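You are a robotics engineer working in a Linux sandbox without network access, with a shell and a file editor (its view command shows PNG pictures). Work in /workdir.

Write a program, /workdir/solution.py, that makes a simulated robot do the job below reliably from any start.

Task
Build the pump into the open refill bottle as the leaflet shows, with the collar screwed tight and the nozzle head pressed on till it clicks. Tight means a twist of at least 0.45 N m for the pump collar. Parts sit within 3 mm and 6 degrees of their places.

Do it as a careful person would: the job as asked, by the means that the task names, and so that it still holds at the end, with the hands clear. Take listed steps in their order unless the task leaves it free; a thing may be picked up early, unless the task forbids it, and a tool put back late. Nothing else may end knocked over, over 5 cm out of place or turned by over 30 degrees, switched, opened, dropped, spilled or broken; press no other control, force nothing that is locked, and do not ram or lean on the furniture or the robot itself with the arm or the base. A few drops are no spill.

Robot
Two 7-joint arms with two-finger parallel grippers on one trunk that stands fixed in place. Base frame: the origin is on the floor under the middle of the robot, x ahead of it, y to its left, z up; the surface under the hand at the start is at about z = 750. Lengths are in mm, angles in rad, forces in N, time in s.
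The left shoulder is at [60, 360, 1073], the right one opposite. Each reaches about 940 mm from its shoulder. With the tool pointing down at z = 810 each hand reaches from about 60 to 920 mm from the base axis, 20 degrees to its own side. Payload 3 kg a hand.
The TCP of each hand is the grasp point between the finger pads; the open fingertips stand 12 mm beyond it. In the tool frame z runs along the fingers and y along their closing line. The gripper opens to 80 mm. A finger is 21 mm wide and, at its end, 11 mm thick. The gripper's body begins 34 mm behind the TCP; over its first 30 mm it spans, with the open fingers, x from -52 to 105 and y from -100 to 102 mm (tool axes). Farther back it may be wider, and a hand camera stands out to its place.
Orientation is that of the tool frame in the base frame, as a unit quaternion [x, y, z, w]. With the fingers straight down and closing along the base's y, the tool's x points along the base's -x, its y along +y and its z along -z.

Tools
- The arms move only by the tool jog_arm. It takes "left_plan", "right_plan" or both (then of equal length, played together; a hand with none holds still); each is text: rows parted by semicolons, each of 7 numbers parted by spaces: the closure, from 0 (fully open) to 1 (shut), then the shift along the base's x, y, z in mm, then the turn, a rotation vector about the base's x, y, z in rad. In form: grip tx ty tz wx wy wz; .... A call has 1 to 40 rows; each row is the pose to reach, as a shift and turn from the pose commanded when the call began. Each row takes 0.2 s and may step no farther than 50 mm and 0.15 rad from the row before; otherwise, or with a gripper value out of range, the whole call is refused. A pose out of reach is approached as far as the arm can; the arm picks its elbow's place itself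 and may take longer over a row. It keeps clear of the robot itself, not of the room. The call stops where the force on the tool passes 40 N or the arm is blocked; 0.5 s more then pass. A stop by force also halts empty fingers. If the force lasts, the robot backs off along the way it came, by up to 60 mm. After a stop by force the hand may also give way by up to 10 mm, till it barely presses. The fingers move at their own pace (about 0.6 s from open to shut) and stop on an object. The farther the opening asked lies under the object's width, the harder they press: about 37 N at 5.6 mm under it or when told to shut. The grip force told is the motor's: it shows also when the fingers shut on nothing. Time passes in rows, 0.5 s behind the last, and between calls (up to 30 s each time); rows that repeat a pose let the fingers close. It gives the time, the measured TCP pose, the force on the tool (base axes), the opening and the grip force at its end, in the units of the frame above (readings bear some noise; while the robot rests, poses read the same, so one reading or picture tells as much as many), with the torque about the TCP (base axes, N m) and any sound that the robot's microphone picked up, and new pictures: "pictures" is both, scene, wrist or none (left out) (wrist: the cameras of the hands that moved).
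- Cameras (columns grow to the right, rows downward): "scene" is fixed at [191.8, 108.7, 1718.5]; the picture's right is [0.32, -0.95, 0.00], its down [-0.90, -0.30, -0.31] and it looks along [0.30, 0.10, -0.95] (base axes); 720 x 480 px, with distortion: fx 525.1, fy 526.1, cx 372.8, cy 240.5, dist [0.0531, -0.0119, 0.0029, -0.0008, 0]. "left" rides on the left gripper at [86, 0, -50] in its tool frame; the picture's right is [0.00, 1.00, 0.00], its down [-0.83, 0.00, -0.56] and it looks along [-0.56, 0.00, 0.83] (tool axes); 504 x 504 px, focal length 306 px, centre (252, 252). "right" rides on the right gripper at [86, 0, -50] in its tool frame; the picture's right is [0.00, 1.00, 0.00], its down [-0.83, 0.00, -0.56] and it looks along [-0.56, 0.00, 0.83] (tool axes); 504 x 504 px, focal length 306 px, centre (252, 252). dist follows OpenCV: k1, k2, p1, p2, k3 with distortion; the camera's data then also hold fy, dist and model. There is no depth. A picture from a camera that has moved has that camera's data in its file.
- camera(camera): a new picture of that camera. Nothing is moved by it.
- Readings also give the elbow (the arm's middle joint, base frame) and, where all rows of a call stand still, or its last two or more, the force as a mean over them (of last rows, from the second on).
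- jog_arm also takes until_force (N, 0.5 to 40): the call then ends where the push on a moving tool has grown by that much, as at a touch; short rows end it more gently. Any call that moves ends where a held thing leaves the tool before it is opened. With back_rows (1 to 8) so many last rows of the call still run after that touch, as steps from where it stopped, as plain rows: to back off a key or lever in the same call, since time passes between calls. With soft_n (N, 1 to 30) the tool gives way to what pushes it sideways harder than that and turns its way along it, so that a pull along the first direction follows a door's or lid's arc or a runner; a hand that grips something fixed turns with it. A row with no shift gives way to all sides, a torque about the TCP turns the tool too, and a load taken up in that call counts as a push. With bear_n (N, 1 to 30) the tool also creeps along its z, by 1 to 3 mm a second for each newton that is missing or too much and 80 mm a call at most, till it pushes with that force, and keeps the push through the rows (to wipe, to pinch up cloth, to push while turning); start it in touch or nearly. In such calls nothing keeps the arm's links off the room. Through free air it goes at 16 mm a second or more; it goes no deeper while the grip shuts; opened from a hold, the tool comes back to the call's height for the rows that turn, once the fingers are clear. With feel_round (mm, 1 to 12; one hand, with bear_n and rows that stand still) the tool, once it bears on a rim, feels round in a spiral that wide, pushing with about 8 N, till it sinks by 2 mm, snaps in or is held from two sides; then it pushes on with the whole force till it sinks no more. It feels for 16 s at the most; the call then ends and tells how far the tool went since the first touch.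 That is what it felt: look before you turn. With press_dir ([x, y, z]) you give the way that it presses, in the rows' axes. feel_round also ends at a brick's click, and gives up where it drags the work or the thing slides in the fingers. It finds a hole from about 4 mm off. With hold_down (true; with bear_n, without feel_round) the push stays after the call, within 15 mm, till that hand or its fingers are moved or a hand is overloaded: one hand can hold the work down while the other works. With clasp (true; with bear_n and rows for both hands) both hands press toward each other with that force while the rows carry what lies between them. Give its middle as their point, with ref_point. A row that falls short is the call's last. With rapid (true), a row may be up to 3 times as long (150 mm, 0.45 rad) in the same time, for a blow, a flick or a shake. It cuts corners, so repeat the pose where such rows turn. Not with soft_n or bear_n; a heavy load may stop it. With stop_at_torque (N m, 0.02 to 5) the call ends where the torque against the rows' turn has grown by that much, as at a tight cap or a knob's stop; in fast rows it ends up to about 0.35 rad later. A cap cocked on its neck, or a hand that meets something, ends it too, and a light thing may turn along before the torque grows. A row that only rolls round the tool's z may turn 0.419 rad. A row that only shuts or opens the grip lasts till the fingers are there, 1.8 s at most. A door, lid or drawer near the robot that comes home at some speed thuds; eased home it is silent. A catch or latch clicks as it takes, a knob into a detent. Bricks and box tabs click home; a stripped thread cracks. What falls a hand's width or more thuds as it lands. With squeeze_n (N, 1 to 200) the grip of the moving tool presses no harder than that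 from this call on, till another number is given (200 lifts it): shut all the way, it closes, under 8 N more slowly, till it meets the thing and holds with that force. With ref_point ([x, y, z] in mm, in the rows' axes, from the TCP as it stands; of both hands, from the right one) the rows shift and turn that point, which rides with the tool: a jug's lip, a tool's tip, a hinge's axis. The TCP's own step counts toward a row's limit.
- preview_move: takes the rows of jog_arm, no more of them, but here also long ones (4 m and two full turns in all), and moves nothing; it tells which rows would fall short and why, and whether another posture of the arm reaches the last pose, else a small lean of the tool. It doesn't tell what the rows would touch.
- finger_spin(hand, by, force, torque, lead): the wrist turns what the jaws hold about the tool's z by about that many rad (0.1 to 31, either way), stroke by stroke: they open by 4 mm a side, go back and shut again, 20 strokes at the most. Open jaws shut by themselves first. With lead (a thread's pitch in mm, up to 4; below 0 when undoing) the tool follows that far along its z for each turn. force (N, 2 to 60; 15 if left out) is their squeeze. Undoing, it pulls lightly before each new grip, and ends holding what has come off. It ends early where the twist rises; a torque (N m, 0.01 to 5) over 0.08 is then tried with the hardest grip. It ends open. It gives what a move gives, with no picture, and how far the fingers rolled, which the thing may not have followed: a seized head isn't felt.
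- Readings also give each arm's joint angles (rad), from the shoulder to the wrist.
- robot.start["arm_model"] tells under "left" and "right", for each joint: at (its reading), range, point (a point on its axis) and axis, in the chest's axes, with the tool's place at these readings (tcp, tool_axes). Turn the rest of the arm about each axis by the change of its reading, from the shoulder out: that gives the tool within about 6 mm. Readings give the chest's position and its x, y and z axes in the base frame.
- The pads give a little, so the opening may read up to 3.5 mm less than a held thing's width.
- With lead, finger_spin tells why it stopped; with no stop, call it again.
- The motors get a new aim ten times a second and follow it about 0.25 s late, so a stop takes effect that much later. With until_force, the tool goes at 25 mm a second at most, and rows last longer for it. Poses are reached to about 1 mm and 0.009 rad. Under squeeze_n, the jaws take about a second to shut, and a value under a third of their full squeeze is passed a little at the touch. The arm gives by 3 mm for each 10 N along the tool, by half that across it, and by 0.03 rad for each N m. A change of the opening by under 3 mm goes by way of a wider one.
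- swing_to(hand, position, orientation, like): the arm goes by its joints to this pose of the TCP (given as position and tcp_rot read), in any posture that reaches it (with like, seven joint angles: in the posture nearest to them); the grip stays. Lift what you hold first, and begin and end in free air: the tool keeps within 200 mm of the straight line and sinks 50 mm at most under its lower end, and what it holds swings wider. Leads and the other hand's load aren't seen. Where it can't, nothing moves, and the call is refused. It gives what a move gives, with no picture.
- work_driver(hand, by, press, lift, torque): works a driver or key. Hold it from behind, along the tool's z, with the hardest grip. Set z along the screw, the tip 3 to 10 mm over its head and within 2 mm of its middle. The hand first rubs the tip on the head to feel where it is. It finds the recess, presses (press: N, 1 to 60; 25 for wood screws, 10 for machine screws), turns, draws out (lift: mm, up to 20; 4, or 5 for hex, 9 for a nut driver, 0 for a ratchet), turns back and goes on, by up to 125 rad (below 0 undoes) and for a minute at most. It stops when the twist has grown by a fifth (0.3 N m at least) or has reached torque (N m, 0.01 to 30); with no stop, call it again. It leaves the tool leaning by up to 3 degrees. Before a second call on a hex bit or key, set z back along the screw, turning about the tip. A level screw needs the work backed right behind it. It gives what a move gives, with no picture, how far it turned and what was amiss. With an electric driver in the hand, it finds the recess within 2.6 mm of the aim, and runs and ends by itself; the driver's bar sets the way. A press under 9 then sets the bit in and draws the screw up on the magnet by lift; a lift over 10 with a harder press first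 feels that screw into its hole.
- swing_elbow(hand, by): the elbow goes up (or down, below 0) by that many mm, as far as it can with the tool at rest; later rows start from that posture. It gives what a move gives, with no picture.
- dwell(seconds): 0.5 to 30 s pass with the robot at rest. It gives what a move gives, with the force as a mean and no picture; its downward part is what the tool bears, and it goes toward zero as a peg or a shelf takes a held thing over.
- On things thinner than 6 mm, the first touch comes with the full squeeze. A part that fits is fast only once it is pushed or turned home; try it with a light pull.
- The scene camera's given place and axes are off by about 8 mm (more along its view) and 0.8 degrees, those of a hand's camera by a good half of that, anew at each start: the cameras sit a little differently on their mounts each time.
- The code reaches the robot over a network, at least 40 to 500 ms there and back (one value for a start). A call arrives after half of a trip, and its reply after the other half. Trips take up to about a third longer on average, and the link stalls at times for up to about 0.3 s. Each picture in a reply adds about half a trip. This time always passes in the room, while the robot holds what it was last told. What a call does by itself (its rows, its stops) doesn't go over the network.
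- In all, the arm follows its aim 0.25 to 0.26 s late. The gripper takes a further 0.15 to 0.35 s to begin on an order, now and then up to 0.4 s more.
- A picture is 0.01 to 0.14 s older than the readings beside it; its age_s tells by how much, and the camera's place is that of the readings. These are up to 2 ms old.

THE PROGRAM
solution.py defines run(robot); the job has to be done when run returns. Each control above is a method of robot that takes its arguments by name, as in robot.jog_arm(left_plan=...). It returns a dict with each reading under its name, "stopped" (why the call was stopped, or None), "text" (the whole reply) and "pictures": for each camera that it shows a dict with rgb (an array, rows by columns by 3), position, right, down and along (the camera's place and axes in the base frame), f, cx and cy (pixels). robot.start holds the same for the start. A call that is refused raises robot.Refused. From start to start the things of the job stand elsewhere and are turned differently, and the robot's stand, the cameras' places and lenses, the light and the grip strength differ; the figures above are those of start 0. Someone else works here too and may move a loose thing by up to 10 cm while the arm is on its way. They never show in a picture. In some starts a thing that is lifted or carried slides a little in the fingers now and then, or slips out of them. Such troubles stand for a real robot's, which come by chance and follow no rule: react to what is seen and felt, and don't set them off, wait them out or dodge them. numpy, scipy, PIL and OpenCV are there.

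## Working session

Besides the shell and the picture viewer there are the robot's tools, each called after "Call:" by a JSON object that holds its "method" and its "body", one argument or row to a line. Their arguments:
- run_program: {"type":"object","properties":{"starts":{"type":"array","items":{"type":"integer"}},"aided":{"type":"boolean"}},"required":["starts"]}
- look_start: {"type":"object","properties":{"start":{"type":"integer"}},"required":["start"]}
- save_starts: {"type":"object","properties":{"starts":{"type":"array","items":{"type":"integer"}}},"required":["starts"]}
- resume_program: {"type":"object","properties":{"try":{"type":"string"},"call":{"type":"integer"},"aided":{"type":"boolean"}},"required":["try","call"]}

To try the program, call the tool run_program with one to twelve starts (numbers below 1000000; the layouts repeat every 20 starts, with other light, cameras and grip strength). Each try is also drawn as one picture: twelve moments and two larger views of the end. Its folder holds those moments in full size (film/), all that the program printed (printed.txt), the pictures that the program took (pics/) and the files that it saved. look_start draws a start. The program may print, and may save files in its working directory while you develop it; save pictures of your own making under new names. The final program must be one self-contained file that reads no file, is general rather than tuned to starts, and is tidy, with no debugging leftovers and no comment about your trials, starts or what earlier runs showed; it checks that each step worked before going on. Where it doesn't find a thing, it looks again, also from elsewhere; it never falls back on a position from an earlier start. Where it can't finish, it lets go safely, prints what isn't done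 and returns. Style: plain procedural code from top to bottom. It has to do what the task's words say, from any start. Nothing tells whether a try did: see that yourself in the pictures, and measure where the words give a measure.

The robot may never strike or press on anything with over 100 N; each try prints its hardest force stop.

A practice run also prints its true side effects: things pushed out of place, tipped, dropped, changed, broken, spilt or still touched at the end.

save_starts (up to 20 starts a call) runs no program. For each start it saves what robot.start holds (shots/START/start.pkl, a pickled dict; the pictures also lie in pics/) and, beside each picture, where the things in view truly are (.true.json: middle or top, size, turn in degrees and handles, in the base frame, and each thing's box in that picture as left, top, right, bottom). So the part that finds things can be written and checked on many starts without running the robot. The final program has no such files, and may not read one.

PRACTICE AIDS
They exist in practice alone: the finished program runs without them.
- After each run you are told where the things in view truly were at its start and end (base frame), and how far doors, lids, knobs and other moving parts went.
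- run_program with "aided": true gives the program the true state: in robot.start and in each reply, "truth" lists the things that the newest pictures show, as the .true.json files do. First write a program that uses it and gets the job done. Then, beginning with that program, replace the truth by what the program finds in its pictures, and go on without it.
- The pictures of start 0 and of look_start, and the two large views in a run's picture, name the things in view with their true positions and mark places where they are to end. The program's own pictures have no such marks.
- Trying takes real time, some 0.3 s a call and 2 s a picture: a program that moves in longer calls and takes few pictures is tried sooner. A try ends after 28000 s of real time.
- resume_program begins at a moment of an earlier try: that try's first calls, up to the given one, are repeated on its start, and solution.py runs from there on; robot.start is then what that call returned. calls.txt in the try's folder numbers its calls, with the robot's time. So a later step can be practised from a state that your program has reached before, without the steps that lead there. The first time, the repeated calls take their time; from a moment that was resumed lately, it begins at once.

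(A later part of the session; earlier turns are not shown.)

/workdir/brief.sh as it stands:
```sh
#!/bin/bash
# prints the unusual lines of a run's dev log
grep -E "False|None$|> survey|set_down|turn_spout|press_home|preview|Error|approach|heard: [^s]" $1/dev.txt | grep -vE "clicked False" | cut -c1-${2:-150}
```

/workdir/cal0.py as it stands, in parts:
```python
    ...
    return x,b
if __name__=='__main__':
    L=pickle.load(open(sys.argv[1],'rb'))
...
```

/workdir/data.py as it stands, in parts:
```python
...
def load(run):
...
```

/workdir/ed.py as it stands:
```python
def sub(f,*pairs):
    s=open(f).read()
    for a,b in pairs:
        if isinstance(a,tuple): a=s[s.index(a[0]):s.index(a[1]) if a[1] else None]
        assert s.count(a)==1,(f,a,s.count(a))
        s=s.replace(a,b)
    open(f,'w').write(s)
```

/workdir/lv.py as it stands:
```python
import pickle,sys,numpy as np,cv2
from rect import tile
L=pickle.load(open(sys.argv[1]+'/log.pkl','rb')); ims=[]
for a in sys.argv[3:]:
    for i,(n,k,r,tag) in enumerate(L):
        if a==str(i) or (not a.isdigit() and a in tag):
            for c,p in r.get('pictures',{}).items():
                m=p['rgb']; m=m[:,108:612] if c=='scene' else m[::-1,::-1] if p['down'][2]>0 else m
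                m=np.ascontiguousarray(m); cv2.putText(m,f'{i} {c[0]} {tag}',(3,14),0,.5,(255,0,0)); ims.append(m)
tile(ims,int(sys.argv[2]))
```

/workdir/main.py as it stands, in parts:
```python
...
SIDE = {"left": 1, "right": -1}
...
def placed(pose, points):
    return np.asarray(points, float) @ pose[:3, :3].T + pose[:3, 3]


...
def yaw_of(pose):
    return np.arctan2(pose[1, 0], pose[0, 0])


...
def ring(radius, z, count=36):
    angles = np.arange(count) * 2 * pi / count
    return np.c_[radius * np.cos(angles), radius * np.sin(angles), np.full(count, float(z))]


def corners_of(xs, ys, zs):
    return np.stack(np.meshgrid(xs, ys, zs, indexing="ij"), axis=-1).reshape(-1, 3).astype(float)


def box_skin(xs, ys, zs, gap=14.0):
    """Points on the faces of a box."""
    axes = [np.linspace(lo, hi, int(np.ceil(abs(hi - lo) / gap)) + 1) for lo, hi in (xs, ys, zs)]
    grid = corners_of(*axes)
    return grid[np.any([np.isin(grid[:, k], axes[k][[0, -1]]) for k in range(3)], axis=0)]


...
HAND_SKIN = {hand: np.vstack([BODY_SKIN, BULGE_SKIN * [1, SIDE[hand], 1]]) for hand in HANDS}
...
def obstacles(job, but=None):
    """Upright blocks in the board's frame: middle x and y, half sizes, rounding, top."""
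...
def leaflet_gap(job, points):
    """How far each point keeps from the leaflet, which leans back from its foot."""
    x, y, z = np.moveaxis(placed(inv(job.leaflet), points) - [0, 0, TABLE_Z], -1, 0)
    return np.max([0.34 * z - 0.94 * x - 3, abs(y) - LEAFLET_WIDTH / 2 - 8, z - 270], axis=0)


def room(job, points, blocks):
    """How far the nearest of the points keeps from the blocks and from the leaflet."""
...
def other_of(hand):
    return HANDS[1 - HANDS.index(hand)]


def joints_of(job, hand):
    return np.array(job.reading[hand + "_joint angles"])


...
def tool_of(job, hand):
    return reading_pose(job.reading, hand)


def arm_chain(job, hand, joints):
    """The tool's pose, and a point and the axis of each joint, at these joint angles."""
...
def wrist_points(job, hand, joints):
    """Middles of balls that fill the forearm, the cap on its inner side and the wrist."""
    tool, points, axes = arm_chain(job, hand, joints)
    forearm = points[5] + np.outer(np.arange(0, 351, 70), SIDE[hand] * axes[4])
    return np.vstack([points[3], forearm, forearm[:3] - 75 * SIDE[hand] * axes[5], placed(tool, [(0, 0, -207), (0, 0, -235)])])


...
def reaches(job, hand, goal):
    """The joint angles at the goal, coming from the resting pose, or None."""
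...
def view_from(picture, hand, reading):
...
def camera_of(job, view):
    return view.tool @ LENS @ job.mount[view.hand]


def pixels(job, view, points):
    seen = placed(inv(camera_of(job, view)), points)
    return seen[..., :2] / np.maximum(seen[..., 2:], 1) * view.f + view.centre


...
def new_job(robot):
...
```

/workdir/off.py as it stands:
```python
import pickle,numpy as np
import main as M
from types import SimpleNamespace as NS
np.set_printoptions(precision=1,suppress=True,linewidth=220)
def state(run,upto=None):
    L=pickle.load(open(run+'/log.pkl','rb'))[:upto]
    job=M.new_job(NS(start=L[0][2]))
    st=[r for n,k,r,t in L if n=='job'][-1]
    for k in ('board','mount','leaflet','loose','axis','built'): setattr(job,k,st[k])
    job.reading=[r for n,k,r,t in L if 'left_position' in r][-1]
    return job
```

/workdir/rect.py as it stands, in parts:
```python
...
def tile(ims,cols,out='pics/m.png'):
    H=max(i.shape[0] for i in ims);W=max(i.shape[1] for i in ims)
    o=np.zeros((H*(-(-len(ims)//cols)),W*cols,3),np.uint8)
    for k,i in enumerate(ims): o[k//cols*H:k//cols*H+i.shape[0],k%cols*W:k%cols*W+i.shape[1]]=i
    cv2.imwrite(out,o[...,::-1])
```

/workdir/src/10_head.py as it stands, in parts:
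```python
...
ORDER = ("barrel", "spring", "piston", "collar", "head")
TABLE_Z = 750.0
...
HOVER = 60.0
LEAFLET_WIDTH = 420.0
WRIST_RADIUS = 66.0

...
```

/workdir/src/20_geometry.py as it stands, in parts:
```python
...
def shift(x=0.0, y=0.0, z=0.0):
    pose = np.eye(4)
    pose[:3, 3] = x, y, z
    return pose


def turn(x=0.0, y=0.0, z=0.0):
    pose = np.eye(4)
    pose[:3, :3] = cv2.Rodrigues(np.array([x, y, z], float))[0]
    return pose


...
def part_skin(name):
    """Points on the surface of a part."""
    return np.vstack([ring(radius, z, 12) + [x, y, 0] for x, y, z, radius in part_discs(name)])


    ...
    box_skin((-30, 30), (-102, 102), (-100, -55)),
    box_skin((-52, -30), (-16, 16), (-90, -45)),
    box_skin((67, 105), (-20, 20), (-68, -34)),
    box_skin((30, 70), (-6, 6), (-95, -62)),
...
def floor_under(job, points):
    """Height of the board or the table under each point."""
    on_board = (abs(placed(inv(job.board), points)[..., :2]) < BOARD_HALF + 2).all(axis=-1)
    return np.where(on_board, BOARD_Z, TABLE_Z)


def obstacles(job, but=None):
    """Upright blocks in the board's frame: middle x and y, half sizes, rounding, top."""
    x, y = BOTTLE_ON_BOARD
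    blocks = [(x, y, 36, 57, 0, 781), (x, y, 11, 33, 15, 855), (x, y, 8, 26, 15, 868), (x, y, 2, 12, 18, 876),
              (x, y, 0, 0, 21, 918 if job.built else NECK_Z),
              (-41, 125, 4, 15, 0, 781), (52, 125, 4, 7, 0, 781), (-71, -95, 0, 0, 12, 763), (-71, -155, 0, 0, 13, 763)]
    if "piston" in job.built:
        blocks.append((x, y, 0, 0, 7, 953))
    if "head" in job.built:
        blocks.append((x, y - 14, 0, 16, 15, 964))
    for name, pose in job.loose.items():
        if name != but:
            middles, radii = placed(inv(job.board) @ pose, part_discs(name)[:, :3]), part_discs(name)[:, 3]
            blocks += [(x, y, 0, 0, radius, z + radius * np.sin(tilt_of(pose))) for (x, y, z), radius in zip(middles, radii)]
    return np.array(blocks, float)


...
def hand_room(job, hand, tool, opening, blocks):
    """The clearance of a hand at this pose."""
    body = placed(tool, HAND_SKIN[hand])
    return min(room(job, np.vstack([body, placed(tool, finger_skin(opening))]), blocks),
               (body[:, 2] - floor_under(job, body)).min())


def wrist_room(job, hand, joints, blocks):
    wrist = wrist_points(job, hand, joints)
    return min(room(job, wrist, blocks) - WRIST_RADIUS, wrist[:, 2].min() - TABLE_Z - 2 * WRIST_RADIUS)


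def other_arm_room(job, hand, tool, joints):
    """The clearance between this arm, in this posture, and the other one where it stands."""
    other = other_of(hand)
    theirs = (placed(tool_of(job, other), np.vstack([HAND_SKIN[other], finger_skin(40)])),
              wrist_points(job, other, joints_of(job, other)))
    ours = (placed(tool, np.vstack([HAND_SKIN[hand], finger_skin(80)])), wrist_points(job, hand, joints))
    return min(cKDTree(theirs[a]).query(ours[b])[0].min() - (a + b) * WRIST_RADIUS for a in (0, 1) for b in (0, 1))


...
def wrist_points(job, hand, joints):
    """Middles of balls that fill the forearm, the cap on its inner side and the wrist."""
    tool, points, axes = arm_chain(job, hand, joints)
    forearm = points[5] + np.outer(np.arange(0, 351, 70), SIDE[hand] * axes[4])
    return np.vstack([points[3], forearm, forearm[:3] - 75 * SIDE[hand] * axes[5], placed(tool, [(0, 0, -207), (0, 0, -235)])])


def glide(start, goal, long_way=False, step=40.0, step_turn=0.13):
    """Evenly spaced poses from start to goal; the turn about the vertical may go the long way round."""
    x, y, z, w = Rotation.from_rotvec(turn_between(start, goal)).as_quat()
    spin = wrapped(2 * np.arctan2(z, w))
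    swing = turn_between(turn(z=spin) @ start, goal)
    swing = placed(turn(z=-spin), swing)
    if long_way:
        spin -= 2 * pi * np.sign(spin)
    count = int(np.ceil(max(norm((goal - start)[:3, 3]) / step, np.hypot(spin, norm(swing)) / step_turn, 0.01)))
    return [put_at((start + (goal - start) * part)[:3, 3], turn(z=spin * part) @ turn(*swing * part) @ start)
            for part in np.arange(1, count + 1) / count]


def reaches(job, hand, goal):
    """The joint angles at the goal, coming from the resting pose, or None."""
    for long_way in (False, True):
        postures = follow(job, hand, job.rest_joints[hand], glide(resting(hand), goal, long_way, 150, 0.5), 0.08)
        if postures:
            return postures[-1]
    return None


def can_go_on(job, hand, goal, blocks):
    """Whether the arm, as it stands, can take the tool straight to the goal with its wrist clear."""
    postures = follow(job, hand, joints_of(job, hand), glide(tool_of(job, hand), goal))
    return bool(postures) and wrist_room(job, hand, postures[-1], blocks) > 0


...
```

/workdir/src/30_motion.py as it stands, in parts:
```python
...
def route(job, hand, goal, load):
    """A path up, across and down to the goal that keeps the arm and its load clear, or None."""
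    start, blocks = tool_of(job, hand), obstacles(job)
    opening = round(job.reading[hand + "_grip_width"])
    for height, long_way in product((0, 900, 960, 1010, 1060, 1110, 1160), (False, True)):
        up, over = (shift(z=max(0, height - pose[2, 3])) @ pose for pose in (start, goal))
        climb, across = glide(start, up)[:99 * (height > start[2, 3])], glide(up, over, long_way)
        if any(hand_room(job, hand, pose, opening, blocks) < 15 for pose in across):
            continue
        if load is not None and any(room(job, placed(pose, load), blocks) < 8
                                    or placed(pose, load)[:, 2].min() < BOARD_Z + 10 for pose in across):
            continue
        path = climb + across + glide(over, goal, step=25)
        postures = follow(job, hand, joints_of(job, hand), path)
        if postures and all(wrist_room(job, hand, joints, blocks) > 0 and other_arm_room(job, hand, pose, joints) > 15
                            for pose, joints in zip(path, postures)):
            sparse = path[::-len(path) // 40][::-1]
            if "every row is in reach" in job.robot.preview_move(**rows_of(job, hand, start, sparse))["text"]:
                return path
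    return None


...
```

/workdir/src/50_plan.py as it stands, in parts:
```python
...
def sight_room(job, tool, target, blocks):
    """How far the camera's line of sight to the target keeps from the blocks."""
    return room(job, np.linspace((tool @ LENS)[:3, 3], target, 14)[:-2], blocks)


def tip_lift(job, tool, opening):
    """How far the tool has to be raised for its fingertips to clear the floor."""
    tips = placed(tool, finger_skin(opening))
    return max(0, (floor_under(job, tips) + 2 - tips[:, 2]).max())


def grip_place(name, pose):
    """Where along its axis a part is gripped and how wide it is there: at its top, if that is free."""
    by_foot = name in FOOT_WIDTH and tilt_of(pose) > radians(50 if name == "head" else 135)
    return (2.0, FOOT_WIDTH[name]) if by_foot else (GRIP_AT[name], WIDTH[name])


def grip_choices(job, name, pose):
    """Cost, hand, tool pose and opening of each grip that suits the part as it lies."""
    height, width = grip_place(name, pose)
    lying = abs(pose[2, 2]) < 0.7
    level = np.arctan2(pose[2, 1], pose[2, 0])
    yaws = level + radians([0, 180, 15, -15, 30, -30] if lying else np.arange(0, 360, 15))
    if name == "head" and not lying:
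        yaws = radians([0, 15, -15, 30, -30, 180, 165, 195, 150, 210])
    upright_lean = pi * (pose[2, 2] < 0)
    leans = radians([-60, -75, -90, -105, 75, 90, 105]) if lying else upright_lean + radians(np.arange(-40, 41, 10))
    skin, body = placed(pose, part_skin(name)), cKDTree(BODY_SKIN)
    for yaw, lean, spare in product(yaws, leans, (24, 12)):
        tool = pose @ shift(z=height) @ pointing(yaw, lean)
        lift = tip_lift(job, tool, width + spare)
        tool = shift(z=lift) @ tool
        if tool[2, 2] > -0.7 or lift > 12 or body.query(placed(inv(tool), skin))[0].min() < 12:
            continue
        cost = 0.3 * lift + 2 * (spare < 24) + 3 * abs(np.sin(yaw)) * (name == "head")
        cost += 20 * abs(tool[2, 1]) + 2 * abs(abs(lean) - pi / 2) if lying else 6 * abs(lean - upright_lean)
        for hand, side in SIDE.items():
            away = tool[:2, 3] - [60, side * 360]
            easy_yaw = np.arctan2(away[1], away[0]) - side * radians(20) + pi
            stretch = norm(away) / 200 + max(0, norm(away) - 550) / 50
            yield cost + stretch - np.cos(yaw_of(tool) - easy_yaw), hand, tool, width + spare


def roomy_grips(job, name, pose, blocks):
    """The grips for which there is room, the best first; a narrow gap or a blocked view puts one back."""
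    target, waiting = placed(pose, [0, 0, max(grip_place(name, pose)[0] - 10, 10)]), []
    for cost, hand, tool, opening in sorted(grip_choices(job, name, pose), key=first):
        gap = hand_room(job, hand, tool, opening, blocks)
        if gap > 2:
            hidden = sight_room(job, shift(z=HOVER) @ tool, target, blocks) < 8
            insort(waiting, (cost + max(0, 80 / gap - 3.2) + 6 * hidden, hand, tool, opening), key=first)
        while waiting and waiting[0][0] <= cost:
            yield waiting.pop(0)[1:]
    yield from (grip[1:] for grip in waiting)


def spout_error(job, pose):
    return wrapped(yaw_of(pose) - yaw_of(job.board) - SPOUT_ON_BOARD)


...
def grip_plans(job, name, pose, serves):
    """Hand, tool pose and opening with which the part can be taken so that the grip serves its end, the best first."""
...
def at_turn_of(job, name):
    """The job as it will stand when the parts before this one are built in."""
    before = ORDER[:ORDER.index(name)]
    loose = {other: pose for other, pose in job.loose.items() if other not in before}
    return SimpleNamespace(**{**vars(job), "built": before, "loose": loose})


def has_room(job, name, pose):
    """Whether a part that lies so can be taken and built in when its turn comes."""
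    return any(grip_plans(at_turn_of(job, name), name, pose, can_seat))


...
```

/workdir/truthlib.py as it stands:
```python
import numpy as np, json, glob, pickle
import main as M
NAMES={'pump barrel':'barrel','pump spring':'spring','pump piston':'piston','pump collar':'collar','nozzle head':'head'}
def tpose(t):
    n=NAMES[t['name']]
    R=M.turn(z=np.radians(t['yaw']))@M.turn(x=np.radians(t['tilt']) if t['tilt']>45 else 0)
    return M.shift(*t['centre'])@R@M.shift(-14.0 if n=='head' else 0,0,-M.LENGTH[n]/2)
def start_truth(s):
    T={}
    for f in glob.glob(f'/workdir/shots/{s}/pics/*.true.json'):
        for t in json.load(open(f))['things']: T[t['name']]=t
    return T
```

```bash
cd /workdir; cat > calls.py <<'E'
import pickle,sys,numpy as np
L=pickle.load(open(sys.argv[1]+'/log.pkl','rb'))
for i in range(int(sys.argv[2]),int(sys.argv[3])):
    n,k,r,tag=L[i]
    if n in('preview_move','job'): continue
    h='left' if 'left_plan' in k or k.get('hand')=='left' or k.get('camera')=='left' else 'right'
    print(i,n[:6],h[0],{a:b for a,b in k.items() if not isinstance(b,str)} or '',(r.get('stopped') or '')[:60],*[r.get(h+'_'+x,'') for x in('position','contact_force','grip_width','grasp_force')])
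E
python calls.py runs/018_start84 41 56; python calls.py runs/018_start84 88 100; echo; python calls.py runs/018_start80 120 135;  python calls.py runs/018_start80 168 183; grep -n "piston" runs/018_start83/dev.txt | tail -8 | cut -c1-160
```

```text
42 jog_ar r   [400.8, -398.3, 1129.1] [0.9, 0.1, -0.3] 80.2 0.0
44 jog_ar l   [717.7, 21.3, 907.7] [-0.3, 0.6, -1.2] 79.9 0.2
45 camera l      
47 jog_ar l   [741.8, 68.9, 848.9] [0.3, -0.9, 0.0] 79.9 0.0
48 camera l      
49 jog_ar l   [741.0, 65.6, 839.4] [0.9, -0.9, 1.2] 52.9 0.1
50 jog_ar l {'until_force': 6} stopped in row 5 (left hand): the force on the tool changed  [741.7, 66.0, 807.7] [0.0, -0.2, 0.2] 52.9 0.2
51 jog_ar l   [741.1, 65.8, 808.3] [0.6, -0.7, 0.1] 52.9 0.1
52 jog_ar l   [740.2, 66.8, 859.4] [0.4, 0.9, 0.3] 52.9 0.0
55 jog_ar l   [621.2, 162.6, 1063.3] [-0.1, 0.5, -0.1] 52.9 0.1
88 camera r      
91 jog_ar r   [712.9, 73.5, 965.4] [-0.8, 0.5, 0.4] 80.2 0.2
92 jog_ar r   [741.0, 66.3, 848.6] [0.2, -0.5, -1.0] 80.2 0.0
93 camera r      
94 jog_ar r   [740.6, 67.2, 839.1] [0.2, -0.1, -0.2] 53.0 0.1
95 jog_ar r {'until_force': 6} stopped in row 3 (right hand): the force on the tool changed [741.0, 67.1, 823.9] [0.3, -0.5, 1.4] 53.0 0.0
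96 jog_ar r   [741.0, 67.2, 824.0] [0.5, -0.8, 0.0] 53.0 0.1
97 jog_ar r   [741.1, 67.4, 875.2] [0.0, 0.9, -0.2] 53.0 0.0

121 jog_ar l   [476.8, 167.9, 1014.6] [-0.5, 0.0, 0.2] 80.1 0.1
122 camera l      
124 jog_ar l   [472.5, 219.2, 916.5] [1.3, 0.3, 0.0] 80.1 0.0
125 camera l      
127 jog_ar l   [425.8, 206.9, 858.4] [-0.8, -0.2, 0.7] 80.1 0.1
128 camera l      
129 jog_ar l   [425.5, 205.1, 848.7] [-0.1, 0.7, 0.5] 50.2 0.0
130 jog_ar l {'until_force': 6} stopped in row 6 (left hand): the force on the tool changed  [423.6, 203.1, 806.8] [0.9, 0.7, 0.0] 34.2 0.0
131 jog_ar l   [423.6, 203.0, 806.9] [0.2, 1.4, 0.1] 34.2 0.1
132 jog_ar l   [421.9, 202.9, 856.1] [0.2, -1.4, -0.3] 34.2 0.0
170 jog_ar r   [400.6, -400.3, 1128.7] [-0.5, 0.1, -0.3] 79.6 0.0
172 jog_ar l   [422.8, 253.4, 919.1] [0.5, 0.0, -0.3] 79.5 0.0
173 camera l      
175 jog_ar l   [425.9, 204.8, 858.5] [-0.6, 0.3, -1.6] 79.5 0.0
176 camera l      
177 jog_ar l   [425.5, 206.0, 848.8] [0.6, -0.1, 0.1] 61.3 0.1
178 jog_ar l {'until_force': 6} stopped in row 5 (left hand): the force on the tool changed  [425.1, 204.7, 817.3] [-1.1, 0.2, 1.1] 21.3 0.2
179 jog_ar l   [425.1, 204.6, 817.3] [-0.5, 0.7, 0.8] 21.3 0.1
180 jog_ar l   [424.5, 205.4, 868.5] [-0.8, 0.0, 0.1] 21.3 0.1
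50:> lower_in piston #139 290s
52:lower_in piston: True foot [644.2 130.5 900.2] clicked False
53:> seen_in_bottle piston #144 299s
54:seen_in_bottle piston: None    TRUE [644.0, 131.0, 926.0] t0 y177.0 z900.0
55:finish piston: False axis [644.1 130.2]
56:> seen_in_bottle piston #145 299s
57:seen_in_bottle piston: [644.3 130.  899.8] t0.0 y-16    TRUE [644.0, 131.0, 926.0] t0 y177.0 z900.0
58:finish piston: True axis [644.3 130. ]
```

```bash
cd /workdir; cat > c0.py <<'E'
from off import *
import sys
for run,i,h,name in (('runs/018_start84',50,'left','collar'),('runs/018_start84',95,'right','collar'),('runs/018_start80',130,'left','piston'),('runs/018_start80',178,'left','piston')):
    job=state(run,i+1); L=pickle.load(open(run+'/log.pkl','rb'))
    print([l for l in L[i][2]['text'].split('\n') if l.startswith('stopped')][0][:300])
    tool=M.tool_of(job,h); j=M.joints_of(job,h); blocks=M.obstacles(job,but=name)
    body=M.placed(tool,M.HAND_SKIN[h]); g=np.array([M.room(job,p[None],blocks) for p in body]); k=g.argmin()
    w=M.wrist_points(job,h,j); gw=np.array([M.room(job,p[None],blocks)-66 for p in w]); kw=gw.argmin()
    print('  hand',round(g[k],1),M.HAND_SKIN[h][k],body[k],'leaflet',round(M.leaflet_gap(job,body).min(),1),'wrist',kw,round(gw[kw]),w[kw],'joints',np.round(j,2),'moment',L[i][2][h+'_moment'],L[i][2][h+'_elbow'])
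    print('  leaflet',job.leaflet[:2,3],np.degrees(M.yaw_of(job.leaflet)),[ (t['centre'],t['yaw']) for n,k,r,_ in L[:i] for t in r.get('truth') or [] if t['name']=='pump leaflet'][:1])
E
python c0.py; ls runs/018_start80/film; python lv.py runs/018_start80 3 128 176 133 2>&1 | tail -1
```

```text
stopped in row 5 (left hand): the force on the tool changed by as much as was asked; the commanded pose now lies on the row's line, as far along as the tool got
  hand 11.3 [-52.  16. -90.] [674.7  80.4 887.4] leaflet 13.3 wrist 1 35 [628.9 112.8 996.1] joints [ 0.4  0.9 -0.   1.5  0.1  0.6 -3.2] moment [0.04, 0.01, -0.01] [327.2, 238.9, 1214.8]
  leaflet [812. 168.] 2.0 [([905.0, 173.0, 883.0], -88.0)]
stopped in row 3 (right hand): the force on the tool changed by as much as was asked; the commanded pose now lies on the row's line, as far along as the tool got
  hand 14.7 [-52.  16. -45.] [682.4  84.1 859.4] leaflet 22.6 wrist 7 52 [ 597.1   86.9 1011.5] joints [ 0.6  1.1  0.   0.9 -0.2  1.  -1.9] moment [-0.08, 0.08, 0.05] [328.9, -181.7, 1125.7]
  leaflet [812. 168.] 2.0 [([905.0, 173.0, 883.0], -88.0)]
stopped in row 6 (left hand): the force on the tool changed by as much as was asked; the commanded pose now lies on the row's line, as far along as the tool got
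  hand 11.9 [-52.  16. -45.] [454.7 158.5 851.9] leaflet 212.5 wrist 10 60 [ 422.9  203.5 1014. ] joints [ 0.6  0.2 -0.2  2.7  0.1  0.2 -0.9] moment [-0.01, 0.0, 0.0] [183.0, 291.8, 1367.4]
  leaflet [716. 160.] -11.0 [([809.0, 145.0, 883.0], -101.0)]
stopped in row 5 (left hand): the force on the tool changed by as much as was asked; the commanded pose now lies on the row's line, as far along as the tool got
  hand 14.4 [-52. -16. -45.] [476.9 188.5 862.4] leaflet 260.9 wrist 10 68 [ 424.6  205.1 1024.5] joints [ 0.8  0.2 -0.4  2.7  0.2  0.3  0.2] moment [-0.14, -0.16, -0.03] [166.4, 284.1, 1372.5]
  leaflet [716. 160.] -11.0 [([809.0, 145.0, 883.0], -101.0)]
00_0s.png
01_25s.png
02_51s.png
03_104s.png
04_132s.png
05_168s.png
06_213s.png
07_274s.png
08_357s.png
09_462s.png
10_581s.png
11_707s.png
```

```bash
cd /workdir; cat > c1.py <<'E'
from off import *
def bottle(job):
    pts=[M.ring(17.25,z) for z in (876,886,896)]
    if job.built: pts+=[M.ring(17.5,897.5),M.ring(11,914)]
    if 'piston' in job.built: pts+=[M.ring(4.9,952)]
    for z,a,b in ((800,26,48),(830,26,48),(855,26,48),(868,23,41),(876,20,30)):
        pts.append(np.array([[np.sign(c)*(a-15)+15*c,np.sign(s)*(b-15)+15*s,z] for c,s in zip(np.cos(np.arange(.05,6.3,.2)),np.sin(np.arange(.05,6.3,.2)))]+[[sx*a,y,z] for sx in(1,-1) for y in np.linspace(15-b,b-15,9)]+[[x,sy*b,z] for sy in(1,-1) for x in np.linspace(15-a,a-15,4)]))
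    return np.vstack(pts)+[*job.axis,0]
for run,i,h,name in (('runs/018_start84',50,'left','collar'),('runs/018_start84',95,'right','collar'),('runs/018_start80',130,'left','piston'),('runs/018_start80',178,'left','piston')):
    job=state(run,i+1); tool=M.tool_of(job,h); B=bottle(job); p=M.placed(M.inv(tool),B)
    d=M.cKDTree(M.HAND_SKIN[h]).query(p)[0]; o=np.argsort(d)
    print(run[-2:],h,[ (p[k].round().tolist(),int(B[k,2])) for k in o[[0,3,6,10]]])
    top=p[B[:,2]>=896]; print('    neck',top[np.argmax(top[:,0])])
E
python c1.py; cat > hv.py <<'E'
from off import *
import data,cv2
from rect import tile
ims=[]
for run in ('runs/018_start80','runs/018_start86','runs/018_start81'):
    _,V=data.load(run); job=state(run); vs=[v for v in V if 'check_hold' in v.tag]
    for v in vs[1::2]:
        o=v.other; cam=M.camera_of(job,v); d=M.placed(M.inv(o),cam[:3,3])
        px=M.pixels(job,v,M.placed(o,[-50,0,-70]))
        if 30<px[0]<474 and 30<px[1]<474 and abs(d[0]+40)<110:
            im=((v.rgb/255)**.6*255).astype(np.uint8).copy()
            for u in M.pixels(job,v,M.placed(o,M.box_skin((-52,-30),(-16,16),(-90,-45),50))): cv2.circle(im,(int(u[0]),int(u[1])),2,(255,0,0),-1)
            ims.append(np.ascontiguousarray(im[::-1,::-1])); print(run[-2:],v.i,d)
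tile(ims[:4],2)
E
python hv.py
```

```text
84 left [([-63.0, 20.0, -59.0], 855), ([-64.0, 22.0, -81.0], 876), ([-63.0, 26.0, -80.0], 876), ([-67.0, 21.0, -91.0], 886)]
    neck [ -61.8   32.5 -100.3]
84 right [([-66.0, 21.0, -43.0], 855), ([-62.0, 29.0, -55.0], 868), ([-47.0, 58.0, -53.0], 868), ([-69.0, 21.0, -65.0], 876)]
    neck [-59.8  40.8 -83.5]
80 left [([-54.0, 29.0, -48.0], 855), ([-50.0, 31.0, -48.0], 855), ([-44.0, 48.0, -48.0], 855), ([-46.0, 35.0, -48.0], 855)]
    neck [-75.5  42.8 -90.5]
80 left [([-54.0, -29.0, -38.0], 855), ([-51.0, -30.0, -38.0], 855), ([-46.0, -50.0, -51.0], 868), ([-46.0, -104.0, -50.0], 868)]
    neck [-51.5 -76.3 -79.9]
80 63 [ 34.067 134.916  75.022]
80 275 [ -87.058 -130.764  -88.103]
86 77 [ 30.432 158.365  39.302]
86 118 [-102.654 -126.054  -78.303]
86 235 [-96.688 110.693 -79.133]
81 64 [ 35.176 145.912  32.983]
81 245 [-135.846 -103.61   -46.343]
```

View /workdir/pics/m.png

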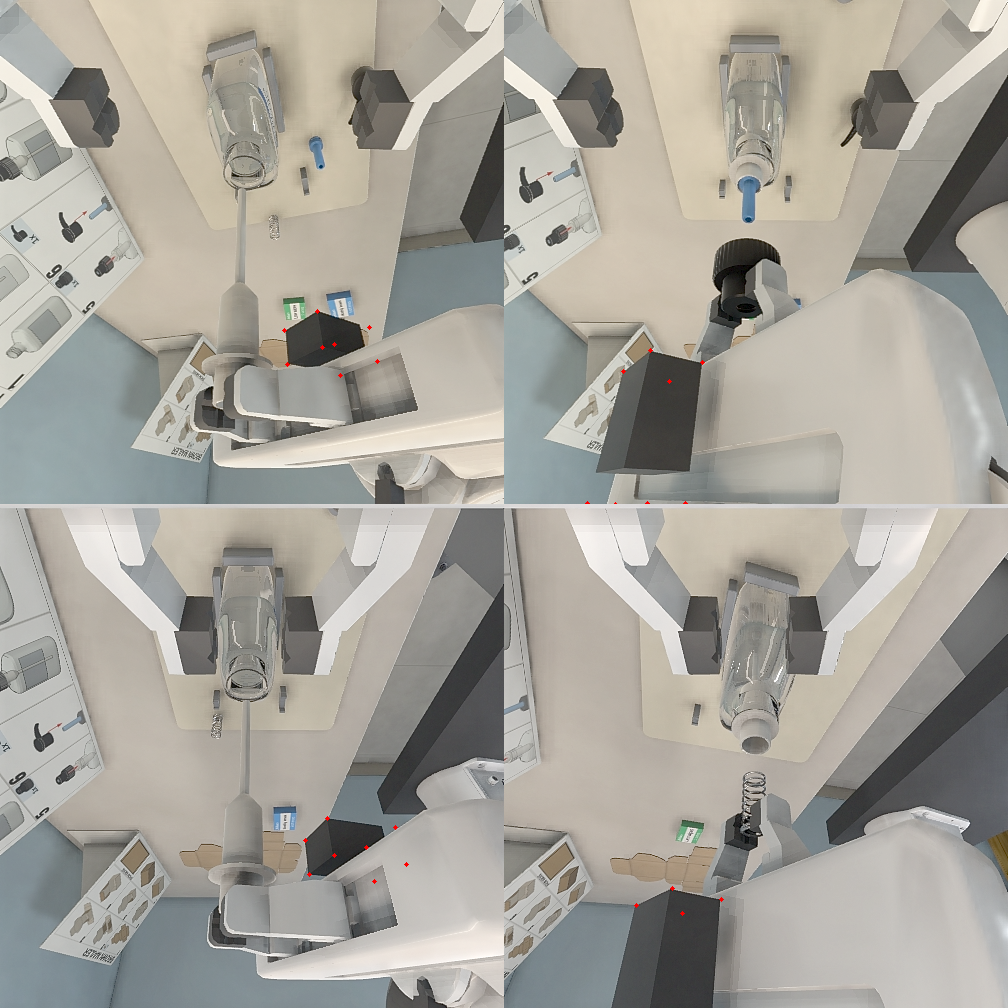

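```bash
cd /workdir; cat > c2.py <<'E'
exec(open('c1.py').read().split('for run,i')[0])
import glob
base=np.vstack([M.corners_of((-20,20),(-102,102),(-45,-34)),M.corners_of((-30,30),(-102,102),(-100,-55))])
H={'dark':np.vstack([base,M.corners_of((-52,-30),(-16,16),(-76,-45))])}
H['all']=np.vstack([H['dark'],M.corners_of((67,105),(-20,20),(-68,-34))])
def rep(job,h,tag):
    tool=M.tool_of(job,h); B=bottle(job); p=M.placed(M.inv(tool),B); o=[]
    for k,v in H.items():
        E=M.ConvexHull(v).equations; d=(p@E[:,:3].T+E[:,3]).max(1); o.append((round(d.min(),1),p[d.argmin()].round().tolist()))
    if tag.startswith('STOP') or o[1][0]<14: print(tag,o,'model',round(M.room(job,M.placed(tool,M.HAND_SKIN[h]),M.obstacles(job)[:5])))
for run in sorted(glob.glob('runs/01[568]_*')):
    L=pickle.load(open(run+'/log.pkl','rb'))
    for i,(n,k,r,tag) in enumerate(L):
        if n=='jog_arm' and k.get('until_force')==6:
            job=M.new_job(NS(start=L[0][2])); st=[r for n,k,r,t in L[:i] if n=='job'][-1]
            for a in ('board','mount','leaflet','loose','axis'): setattr(job,a,st[a])
            job.built=list(M.ORDER[:M.ORDER.index(tag.split()[0])]) if run[-2:] not in('84',) else st['built']; job.reading=r
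            rep(job,'left' if 'left_plan' in k else 'right',('STOP ' if r['stopped'] else 'ok ')+run[-2:]+' '+tag)
E
python c2.py
```

```text
ok 62 collar take [(np.float64(12.5), [-64.0, 21.0, -47.0]), (np.float64(12.5), [-64.0, 21.0, -47.0])] model 11
ok 64 piston take [(np.float64(12.1), [-64.0, -12.0, -42.0]), (np.float64(12.1), [-64.0, -12.0, -42.0])] model 12
ok 75 collar take [(np.float64(5.0), [-57.0, -17.0, -50.0]), (np.float64(5.0), [-57.0, -17.0, -50.0])] model 3
STOP 80 piston take [(np.float64(-2.2), [-44.0, 38.0, -48.0]), (np.float64(-2.2), [-44.0, 38.0, -48.0])] model 12
STOP 80 piston take [(np.float64(2.0), [-46.0, -46.0, -51.0]), (np.float64(2.0), [-46.0, -46.0, -51.0])] model 14
ok 80 piston take [(np.float64(44.3), [52.0, -48.0, 2.0]), (np.float64(11.9), [82.0, -50.0, -22.0])] model 25
STOP 84 collar take [(np.float64(4.9), [-48.0, 53.0, -56.0]), (np.float64(4.9), [-48.0, 53.0, -56.0])] model 11
STOP 84 collar take [(np.float64(5.1), [-47.0, 55.0, -53.0]), (np.float64(5.1), [-47.0, 55.0, -53.0])] model 15
ok 84 piston take [(np.float64(10.0), [-54.0, 8.0, -35.0]), (np.float64(10.0), [-54.0, 8.0, -35.0])] model 10
```

```bash
cd /workdir; cat > c3.py <<'E'
from off import *
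L=pickle.load(open('runs/014_start24/log.pkl','rb')); job=M.new_job(NS(start=L[0][2]))
for i,(n,k,r,tag) in enumerate(L):
    if r.get('stopped') and ('collar' in tag or 'head' in tag) and n=='jog_arm':
        h='left' if 'left_plan' in k else 'right'; job.reading=r
        tool,p,a=M.arm_chain(job,h,M.joints_of(job,h)); z=a[4]*np.sign((p[5]-p[3])@a[4]); y=-M.SIDE[h]*a[5]; x=np.cross(y,z)
        d=np.array([642,79,952])-p[5]
        print(i,tag,h,{a:b for a,b in k.items() if not isinstance(b,str)},r['stopped'][:100],r[h+'_position'],r[h+'_contact_force'],'wrist',p[5],'stem in link5',np.array([d@x,d@y,d@z]))
E
python c3.py; grep -i -m3 "force" runs/014_start24/printed.txt | cut -c1-200
```

```text
147 collar hover right {'until_force': 8} stopped in row 5 (right hand): the force on the tool changed by as much as was asked; the commanded  [740.0, 65.5, 811.1] [1.2, -0.7, 0.4] wrist [ 668.    20.2 1018.7] stem in link5 [60.9 63.3 29.3]
  # 132 piston watch stopped in row 13 (left hand): the force on the tool changed by as much as was asked; the commanded pose now lies on the row's line, as far along as t
  # 147 collar hover stopped in row 5 (right hand): the force on the tool changed by as much as was asked; the commanded pose now lies on the row's line, as far along as t
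```

```bash
cd /workdir; cat > wv.py <<'E'
from off import *
import cv2,glob
from rect import tile
C=[]
for run in sorted(glob.glob('runs/01[68]_*')):
    L=pickle.load(open(run+'/log.pkl','rb')); job=state(run); rd=L[0][2]
    for i,(n,k,r,tag) in enumerate(L):
        if 'left_position' in r: rd=r
        for c,p in (r.get('pictures') or {}).items():
            if c=='scene': continue
            v=M.view_from(p,c,rd); job.reading=rd; h=M.other_of(c)
            tool,P,A=M.arm_chain(job,h,M.joints_of(job,h)); cam=M.camera_of(job,v); w=M.placed(M.inv(cam),P[5]); px=M.pixels(job,v,P[5])
            if 100<w[2]<700 and (abs(px-252)<200).all():
                im=((v.rgb/255)**.7*255).astype(np.uint8).copy(); y=-M.SIDE[h]*A[5]
                for q in [P[5]+d*y for d in (-15,20,55,90)]+[M.placed(tool,[0,0,-207]),M.placed(tool,[0,0,-240])]:
                    u=M.pixels(job,v,q); cv2.circle(im,(int(u[0]),int(u[1])),int(52*306/M.placed(M.inv(cam),q)[2]),(255,0,0),1)
                C.append((abs(px-252).max(),im))
print(len(C)); C.sort(key=lambda c:c[0]); tile([c[1] for c in C[:2]],2)
E
python wv.py; cat >> c2.py <<'E'
L=pickle.load(open('runs/014_start24/log.pkl','rb')); job=state('runs/018_start84'); job.reading=L[147][2]; rep(job,'right','STOP 24')
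E
python c2.py | tail -1
```

```text
1
STOP 24 [(np.float64(6.6), [-43.0, 65.0, -43.0]), (np.float64(6.6), [-43.0, 65.0, -43.0])] model 11
```

View /workdir/pics/m.png

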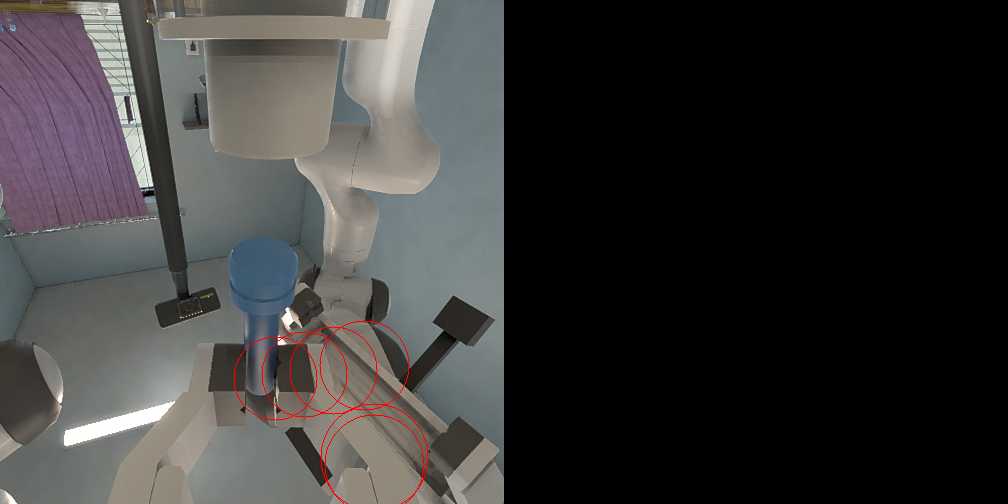

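```bash
cd /workdir; cat > wv2.py <<'E'
from off import *
import cv2
L=pickle.load(open('runs/018_start81/log.pkl','rb')); s=L[0][2]; job=M.new_job(NS(start=s)); p=s['pictures']['scene']
R=np.array([p['right'],p['down'],p['along']]); K=np.array([[p['f'],0,p['cx']],[0,p['fy'],p['cy']],[0,0,1]])
im=np.ascontiguousarray(p['rgb'])
for h in M.HANDS:
    tool,P,A=M.arm_chain(job,h,M.joints_of(job,h)); y=-M.SIDE[h]*A[5]; z=M.SIDE[h]*A[4]
    for q in [P[5]+d*y for d in (-15,20,55,90)]+[M.placed(tool,[0,0,-207]),M.placed(tool,[0,0,-240])]+[P[5]+z*d+y*e for d,e in((70,70),(140,60),(210,0),(280,0))]:
        c=R@(q-p['position']); n=c/np.linalg.norm(c); a=np.cross(n,[0,1,0]); a/=np.linalg.norm(a); b=np.cross(n,a)
        pts=np.array([c+52*(np.cos(t)*a+np.sin(t)*b) for t in np.arange(0,6.3,.1)])
        u=cv2.projectPoints(pts,np.zeros(3),np.zeros(3),K,np.array(p['dist'],float))[0]
        cv2.polylines(im,[u.astype(np.int32)],True,(255,0,0),1)
cv2.imwrite('pics/m.png',im[:,:,::-1])
E
python wv2.py
```

```text
(no output)
```

View /workdir/pics/m.png

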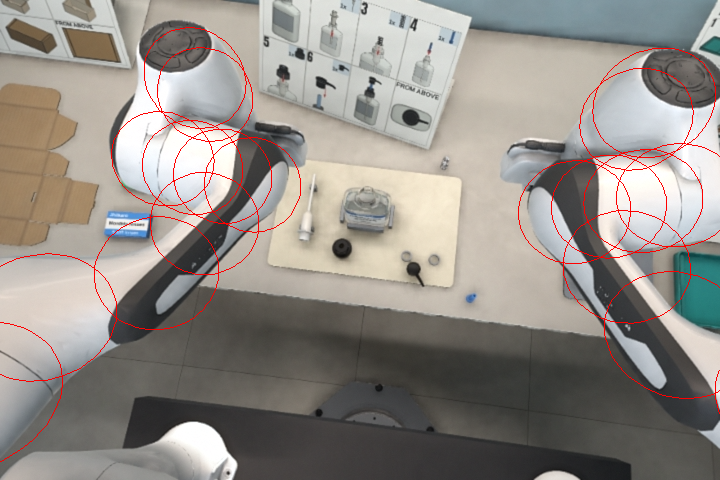

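```bash
cd /workdir; python - <<'E'
from ed import sub
sub('src/10_head.py',('WRIST_RADIUS = 66.0','WRIST_RADIUS = 52.0'))
sub('src/20_geometry.py',
 ('''    box_skin((-52, -30), (-16, 16), (-90, -45)),
''','''    *(np.linspace((x, side * 16, z), (back, side * 102, z), 12)
      for x, back, z in ((-36, -20, -39), (-52, -24, -45), (-52, -30, -60), (-52, -30, -76), (-41, -30, -88))
      for side in (1, -1)),
    box_skin((-52, -44), (-16, 16), (-78, -45), 9),
'''),
 ('(x, y, 11, 33, 15, 855), (x, y, 8, 26, 15, 868),','(x, y, 22, 44, 6, 856), (x, y, 16, 34, 8, 868),'),
 ('wrist[:, 2].min() - TABLE_Z - 2 * WRIST_RADIUS)','wrist[:, 2].min() - TABLE_Z - 120)'),
 ('(a + b) * WRIST_RADIUS for','(a + b) * (WRIST_RADIUS + 14) for'),
 (('    forearm = points[5]','def glide'),'''    back, inward = SIDE[hand] * axes[4], -SIDE[hand] * axes[5]
    forearm = [(0, -15), (0, 20), (0, 55), (0, 90), (35, 80), (70, 70), (105, 60), (140, 50), (175, 25), (210, 0), (280, 0)]
    flange = placed(tool, [(0, 0, -207), (0, 0, -240)])
    return np.vstack([points[3], points[5] + np.dot(forearm, [back, inward]), flange, (flange[0] + points[5]) / 2])


'''),
 ('wrist_room(job, hand, postures[-1], blocks) > 0','wrist_room(job, hand, postures[-1], blocks) > 3'),
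 ('''    for long_way in (False, True):
        postures = follow''','''    shoulder = np.array([60, SIDE[hand] * 360, 1073])
    for long_way in (False, True) if norm(placed(goal, [0, 0, -207]) - shoulder) < 820 else ():
        postures = follow'''))
sub('src/30_motion.py',('wrist_room(job, hand, joints, blocks) > 0 and','wrist_room(job, hand, joints, blocks) > 3 and'))
sub('src/50_plan.py',
 ('"""Cost, hand, tool pose and opening of each grip that suits','"""Cost, hand and tool pose of each grip that suits'),
 ('for yaw, lean, spare in product(yaws, leans, (24, 12)):','for yaw, lean in product(yaws, leans):'),
 ('tip_lift(job, tool, width + spare)','tip_lift(job, tool, width + 24)'),
 (' + 2 * (spare < 24) + 3',' + 3'),
 ('hand, tool, width + spare','hand, tool'),
 (('    target, waiting = ','def spout_error'),'''    height, width = grip_place(name, pose)
    target, waiting = placed(pose, [0, 0, max(height - 10, 10)]), []
    for cost, hand, tool in sorted(grip_choices(job, name, pose), key=first):
        gaps = {opening: hand_room(job, hand, tool, opening, blocks) for opening in (width + 24, width + 12)}
        opening = max(gaps, key=lambda opening: min(gaps[opening], 8))
        if gaps[opening] > 2:
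            hidden = sight_room(job, shift(z=HOVER) @ tool, target, blocks) < 8
            insort(waiting, (cost + max(0, 80 / gaps[opening] - 3.2) + 6 * hidden, hand, tool, opening), key=first)
        while waiting and waiting[0][0] <= cost:
            yield waiting.pop(0)[1:]
    yield from (grip[1:] for grip in waiting)


'''))
E
python build.py; cat > map.py <<'E'
from off import *
import sys,time
from multiprocessing import Pool
base=state('runs/018_start83')
def cell(a):
    bx,by,lf,name,x,y,yaw=a; job=NS(**vars(base)); job.board=M.shift(bx,by); job.leaflet=M.shift(bx+lf,by); job.axis=np.array([bx+10.,by]); job.loose={}; job.built=list(M.ORDER[:M.ORDER.index(name)])
    p=M.shift(bx+x,by+y,0)@M.turn(z=np.radians(yaw)); p[2,3]=M.floor_under(job,p[:3,3])
    if M.room(job,M.placed(p,M.part_skin(name)),M.obstacles(job)[:5])<8: return '#'
    return '.' if any(M.grip_plans(job,name,p,lambda *a:True)) else 'X'
if __name__=='__main__':
  with Pool(2) as P:
    for bx,by,lf,name,yaw in eval(sys.argv[1]):
        t=time.time(); ys=range(150,-151,-30); rows=[''.join(P.map(cell,[(bx,by,lf,name,x,y,yaw) for y in ys])) for x in (180,150,120,90,60,0,-45,-75)]
        print(bx,by,lf,name,yaw,' '.join(rows),f'{time.time()-t:.0f}s',flush=True)
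E
OMP_NUM_THREADS=1 python map.py "[(633,129,230,'head',0),(633,129,230,'head',90),(633,129,230,'collar',0),(633,79,180,'collar',0),(483,-21,230,'head',0),(483,-21,230,'head',90),(583,79,230,'head',45)]"
```

```text
633 129 230 head 0 ########### ........... ........... ........... ..X#####... ..X#####X.. ..X#####... ...#####... 19s
633 129 230 head 90 XXXXXXXXXXX ....XXX.... ........... .....X..... ...#####... ...######.. ...#####... .X...X..... 35s
633 129 230 collar 0 ........... ........... ........... ........... ...#####... ...#####... ...#####... ........... 32s
633 79 180 collar 0 ########### ########### .....X..... .....X..... ...#####... ...#####... ...#####... ........... 36s
483 -21 230 head 0 ########### ........... ........... ........... ..X#####... ..X#####X.. ..X#####... ...#####... 20s
483 -21 230 head 90 XXXXXXXXXXX ....XXX.... ........... .....X..... ...#####... ...######.. ...#####... .X...X..... 35s
583 79 230 head 45 ........... ........... ........... ........... ...#####... ...######.. ...######.. ........... 23s
```

```bash
cd /workdir; cat > g5.py <<'E'
from off import *
import time
for run,name,first in (('runs/016_start64','collar',1),('runs/016_start66','piston',1),('runs/018_start83','head',0),('runs/018_start80','piston',1)):
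    L=pickle.load(open(run+'/log.pkl','rb')); i=[i for i,e in enumerate(L) if e[0]=='job'][0]
    job=state(run,i+1 if first else None); pose=job.loose[name]
    t=time.time(); ok=M.has_room(job,name,pose); print(run[-2:],name,ok,f'{time.time()-t:.1f}s')
    if ok: job=M.at_turn_of(job,name)
    for h,tool,op in M.islice(M.grip_plans(job,name,pose,M.can_seat if ok else M.can_shift),3):
        b=M.obstacles(job,but=name)
        print('   ',h,tool[:3,3],tool[:3,2],round(np.degrees(M.yaw_of(tool))),op,round(M.hand_room(job,h,tool,op,b),1),round(M.wrist_room(job,h,M.reaches(job,h,tool),b)),f'{time.time()-t:.1f}s')
E
OMP_NUM_THREADS=1 python g5.py
```

```text
64 collar False 7.1s
    left [740.8  66.5 788.8] [ 0.2 -0.  -1. ] -3 52.7 4.8 30 23.7s
    right [740.8  66.5 788.8] [ 0.2 -0.  -1. ] -3 52.7 4.8 30 24.0s
    left [740.8  66.5 788.8] [ 0.2  0.  -1. ] 12 52.7 3.8 31 24.3s
66 piston False 1.5s
    right [661.1 -35.  765.1] [-0.1  0.  -1. ] 180 33.6 3.6 43 3.2s
    left [661.1 -35.  765.1] [-0.1  0.  -1. ] 180 33.6 3.6 44 4.3s
83 head True 0.2s
    left [790.9  73.2 772.3] [ 0. -0. -1.] 174 53.5 16.1 17 0.4s
    left [790.9  73.2 772.3] [ 0. -0. -1.] -156 53.5 29.3 17 0.5s
    left [790.9  73.2 772.3] [ 0. -0. -1.] 159 53.5 14.6 17 0.7s
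80 piston True 5.9s
    left [424.8 204.8 798.4] [ 0.  -0.3 -0.9] -88 33.6 12.2 85 11.4s
    left [424.8 204.8 798.4] [ 0.  -0.5 -0.9] -88 33.6 13.8 85 11.8s
    left [424.8 204.8 798.4] [ 0.2 -0.6 -0.8] -73 33.6 17.4 87 11.9s
```

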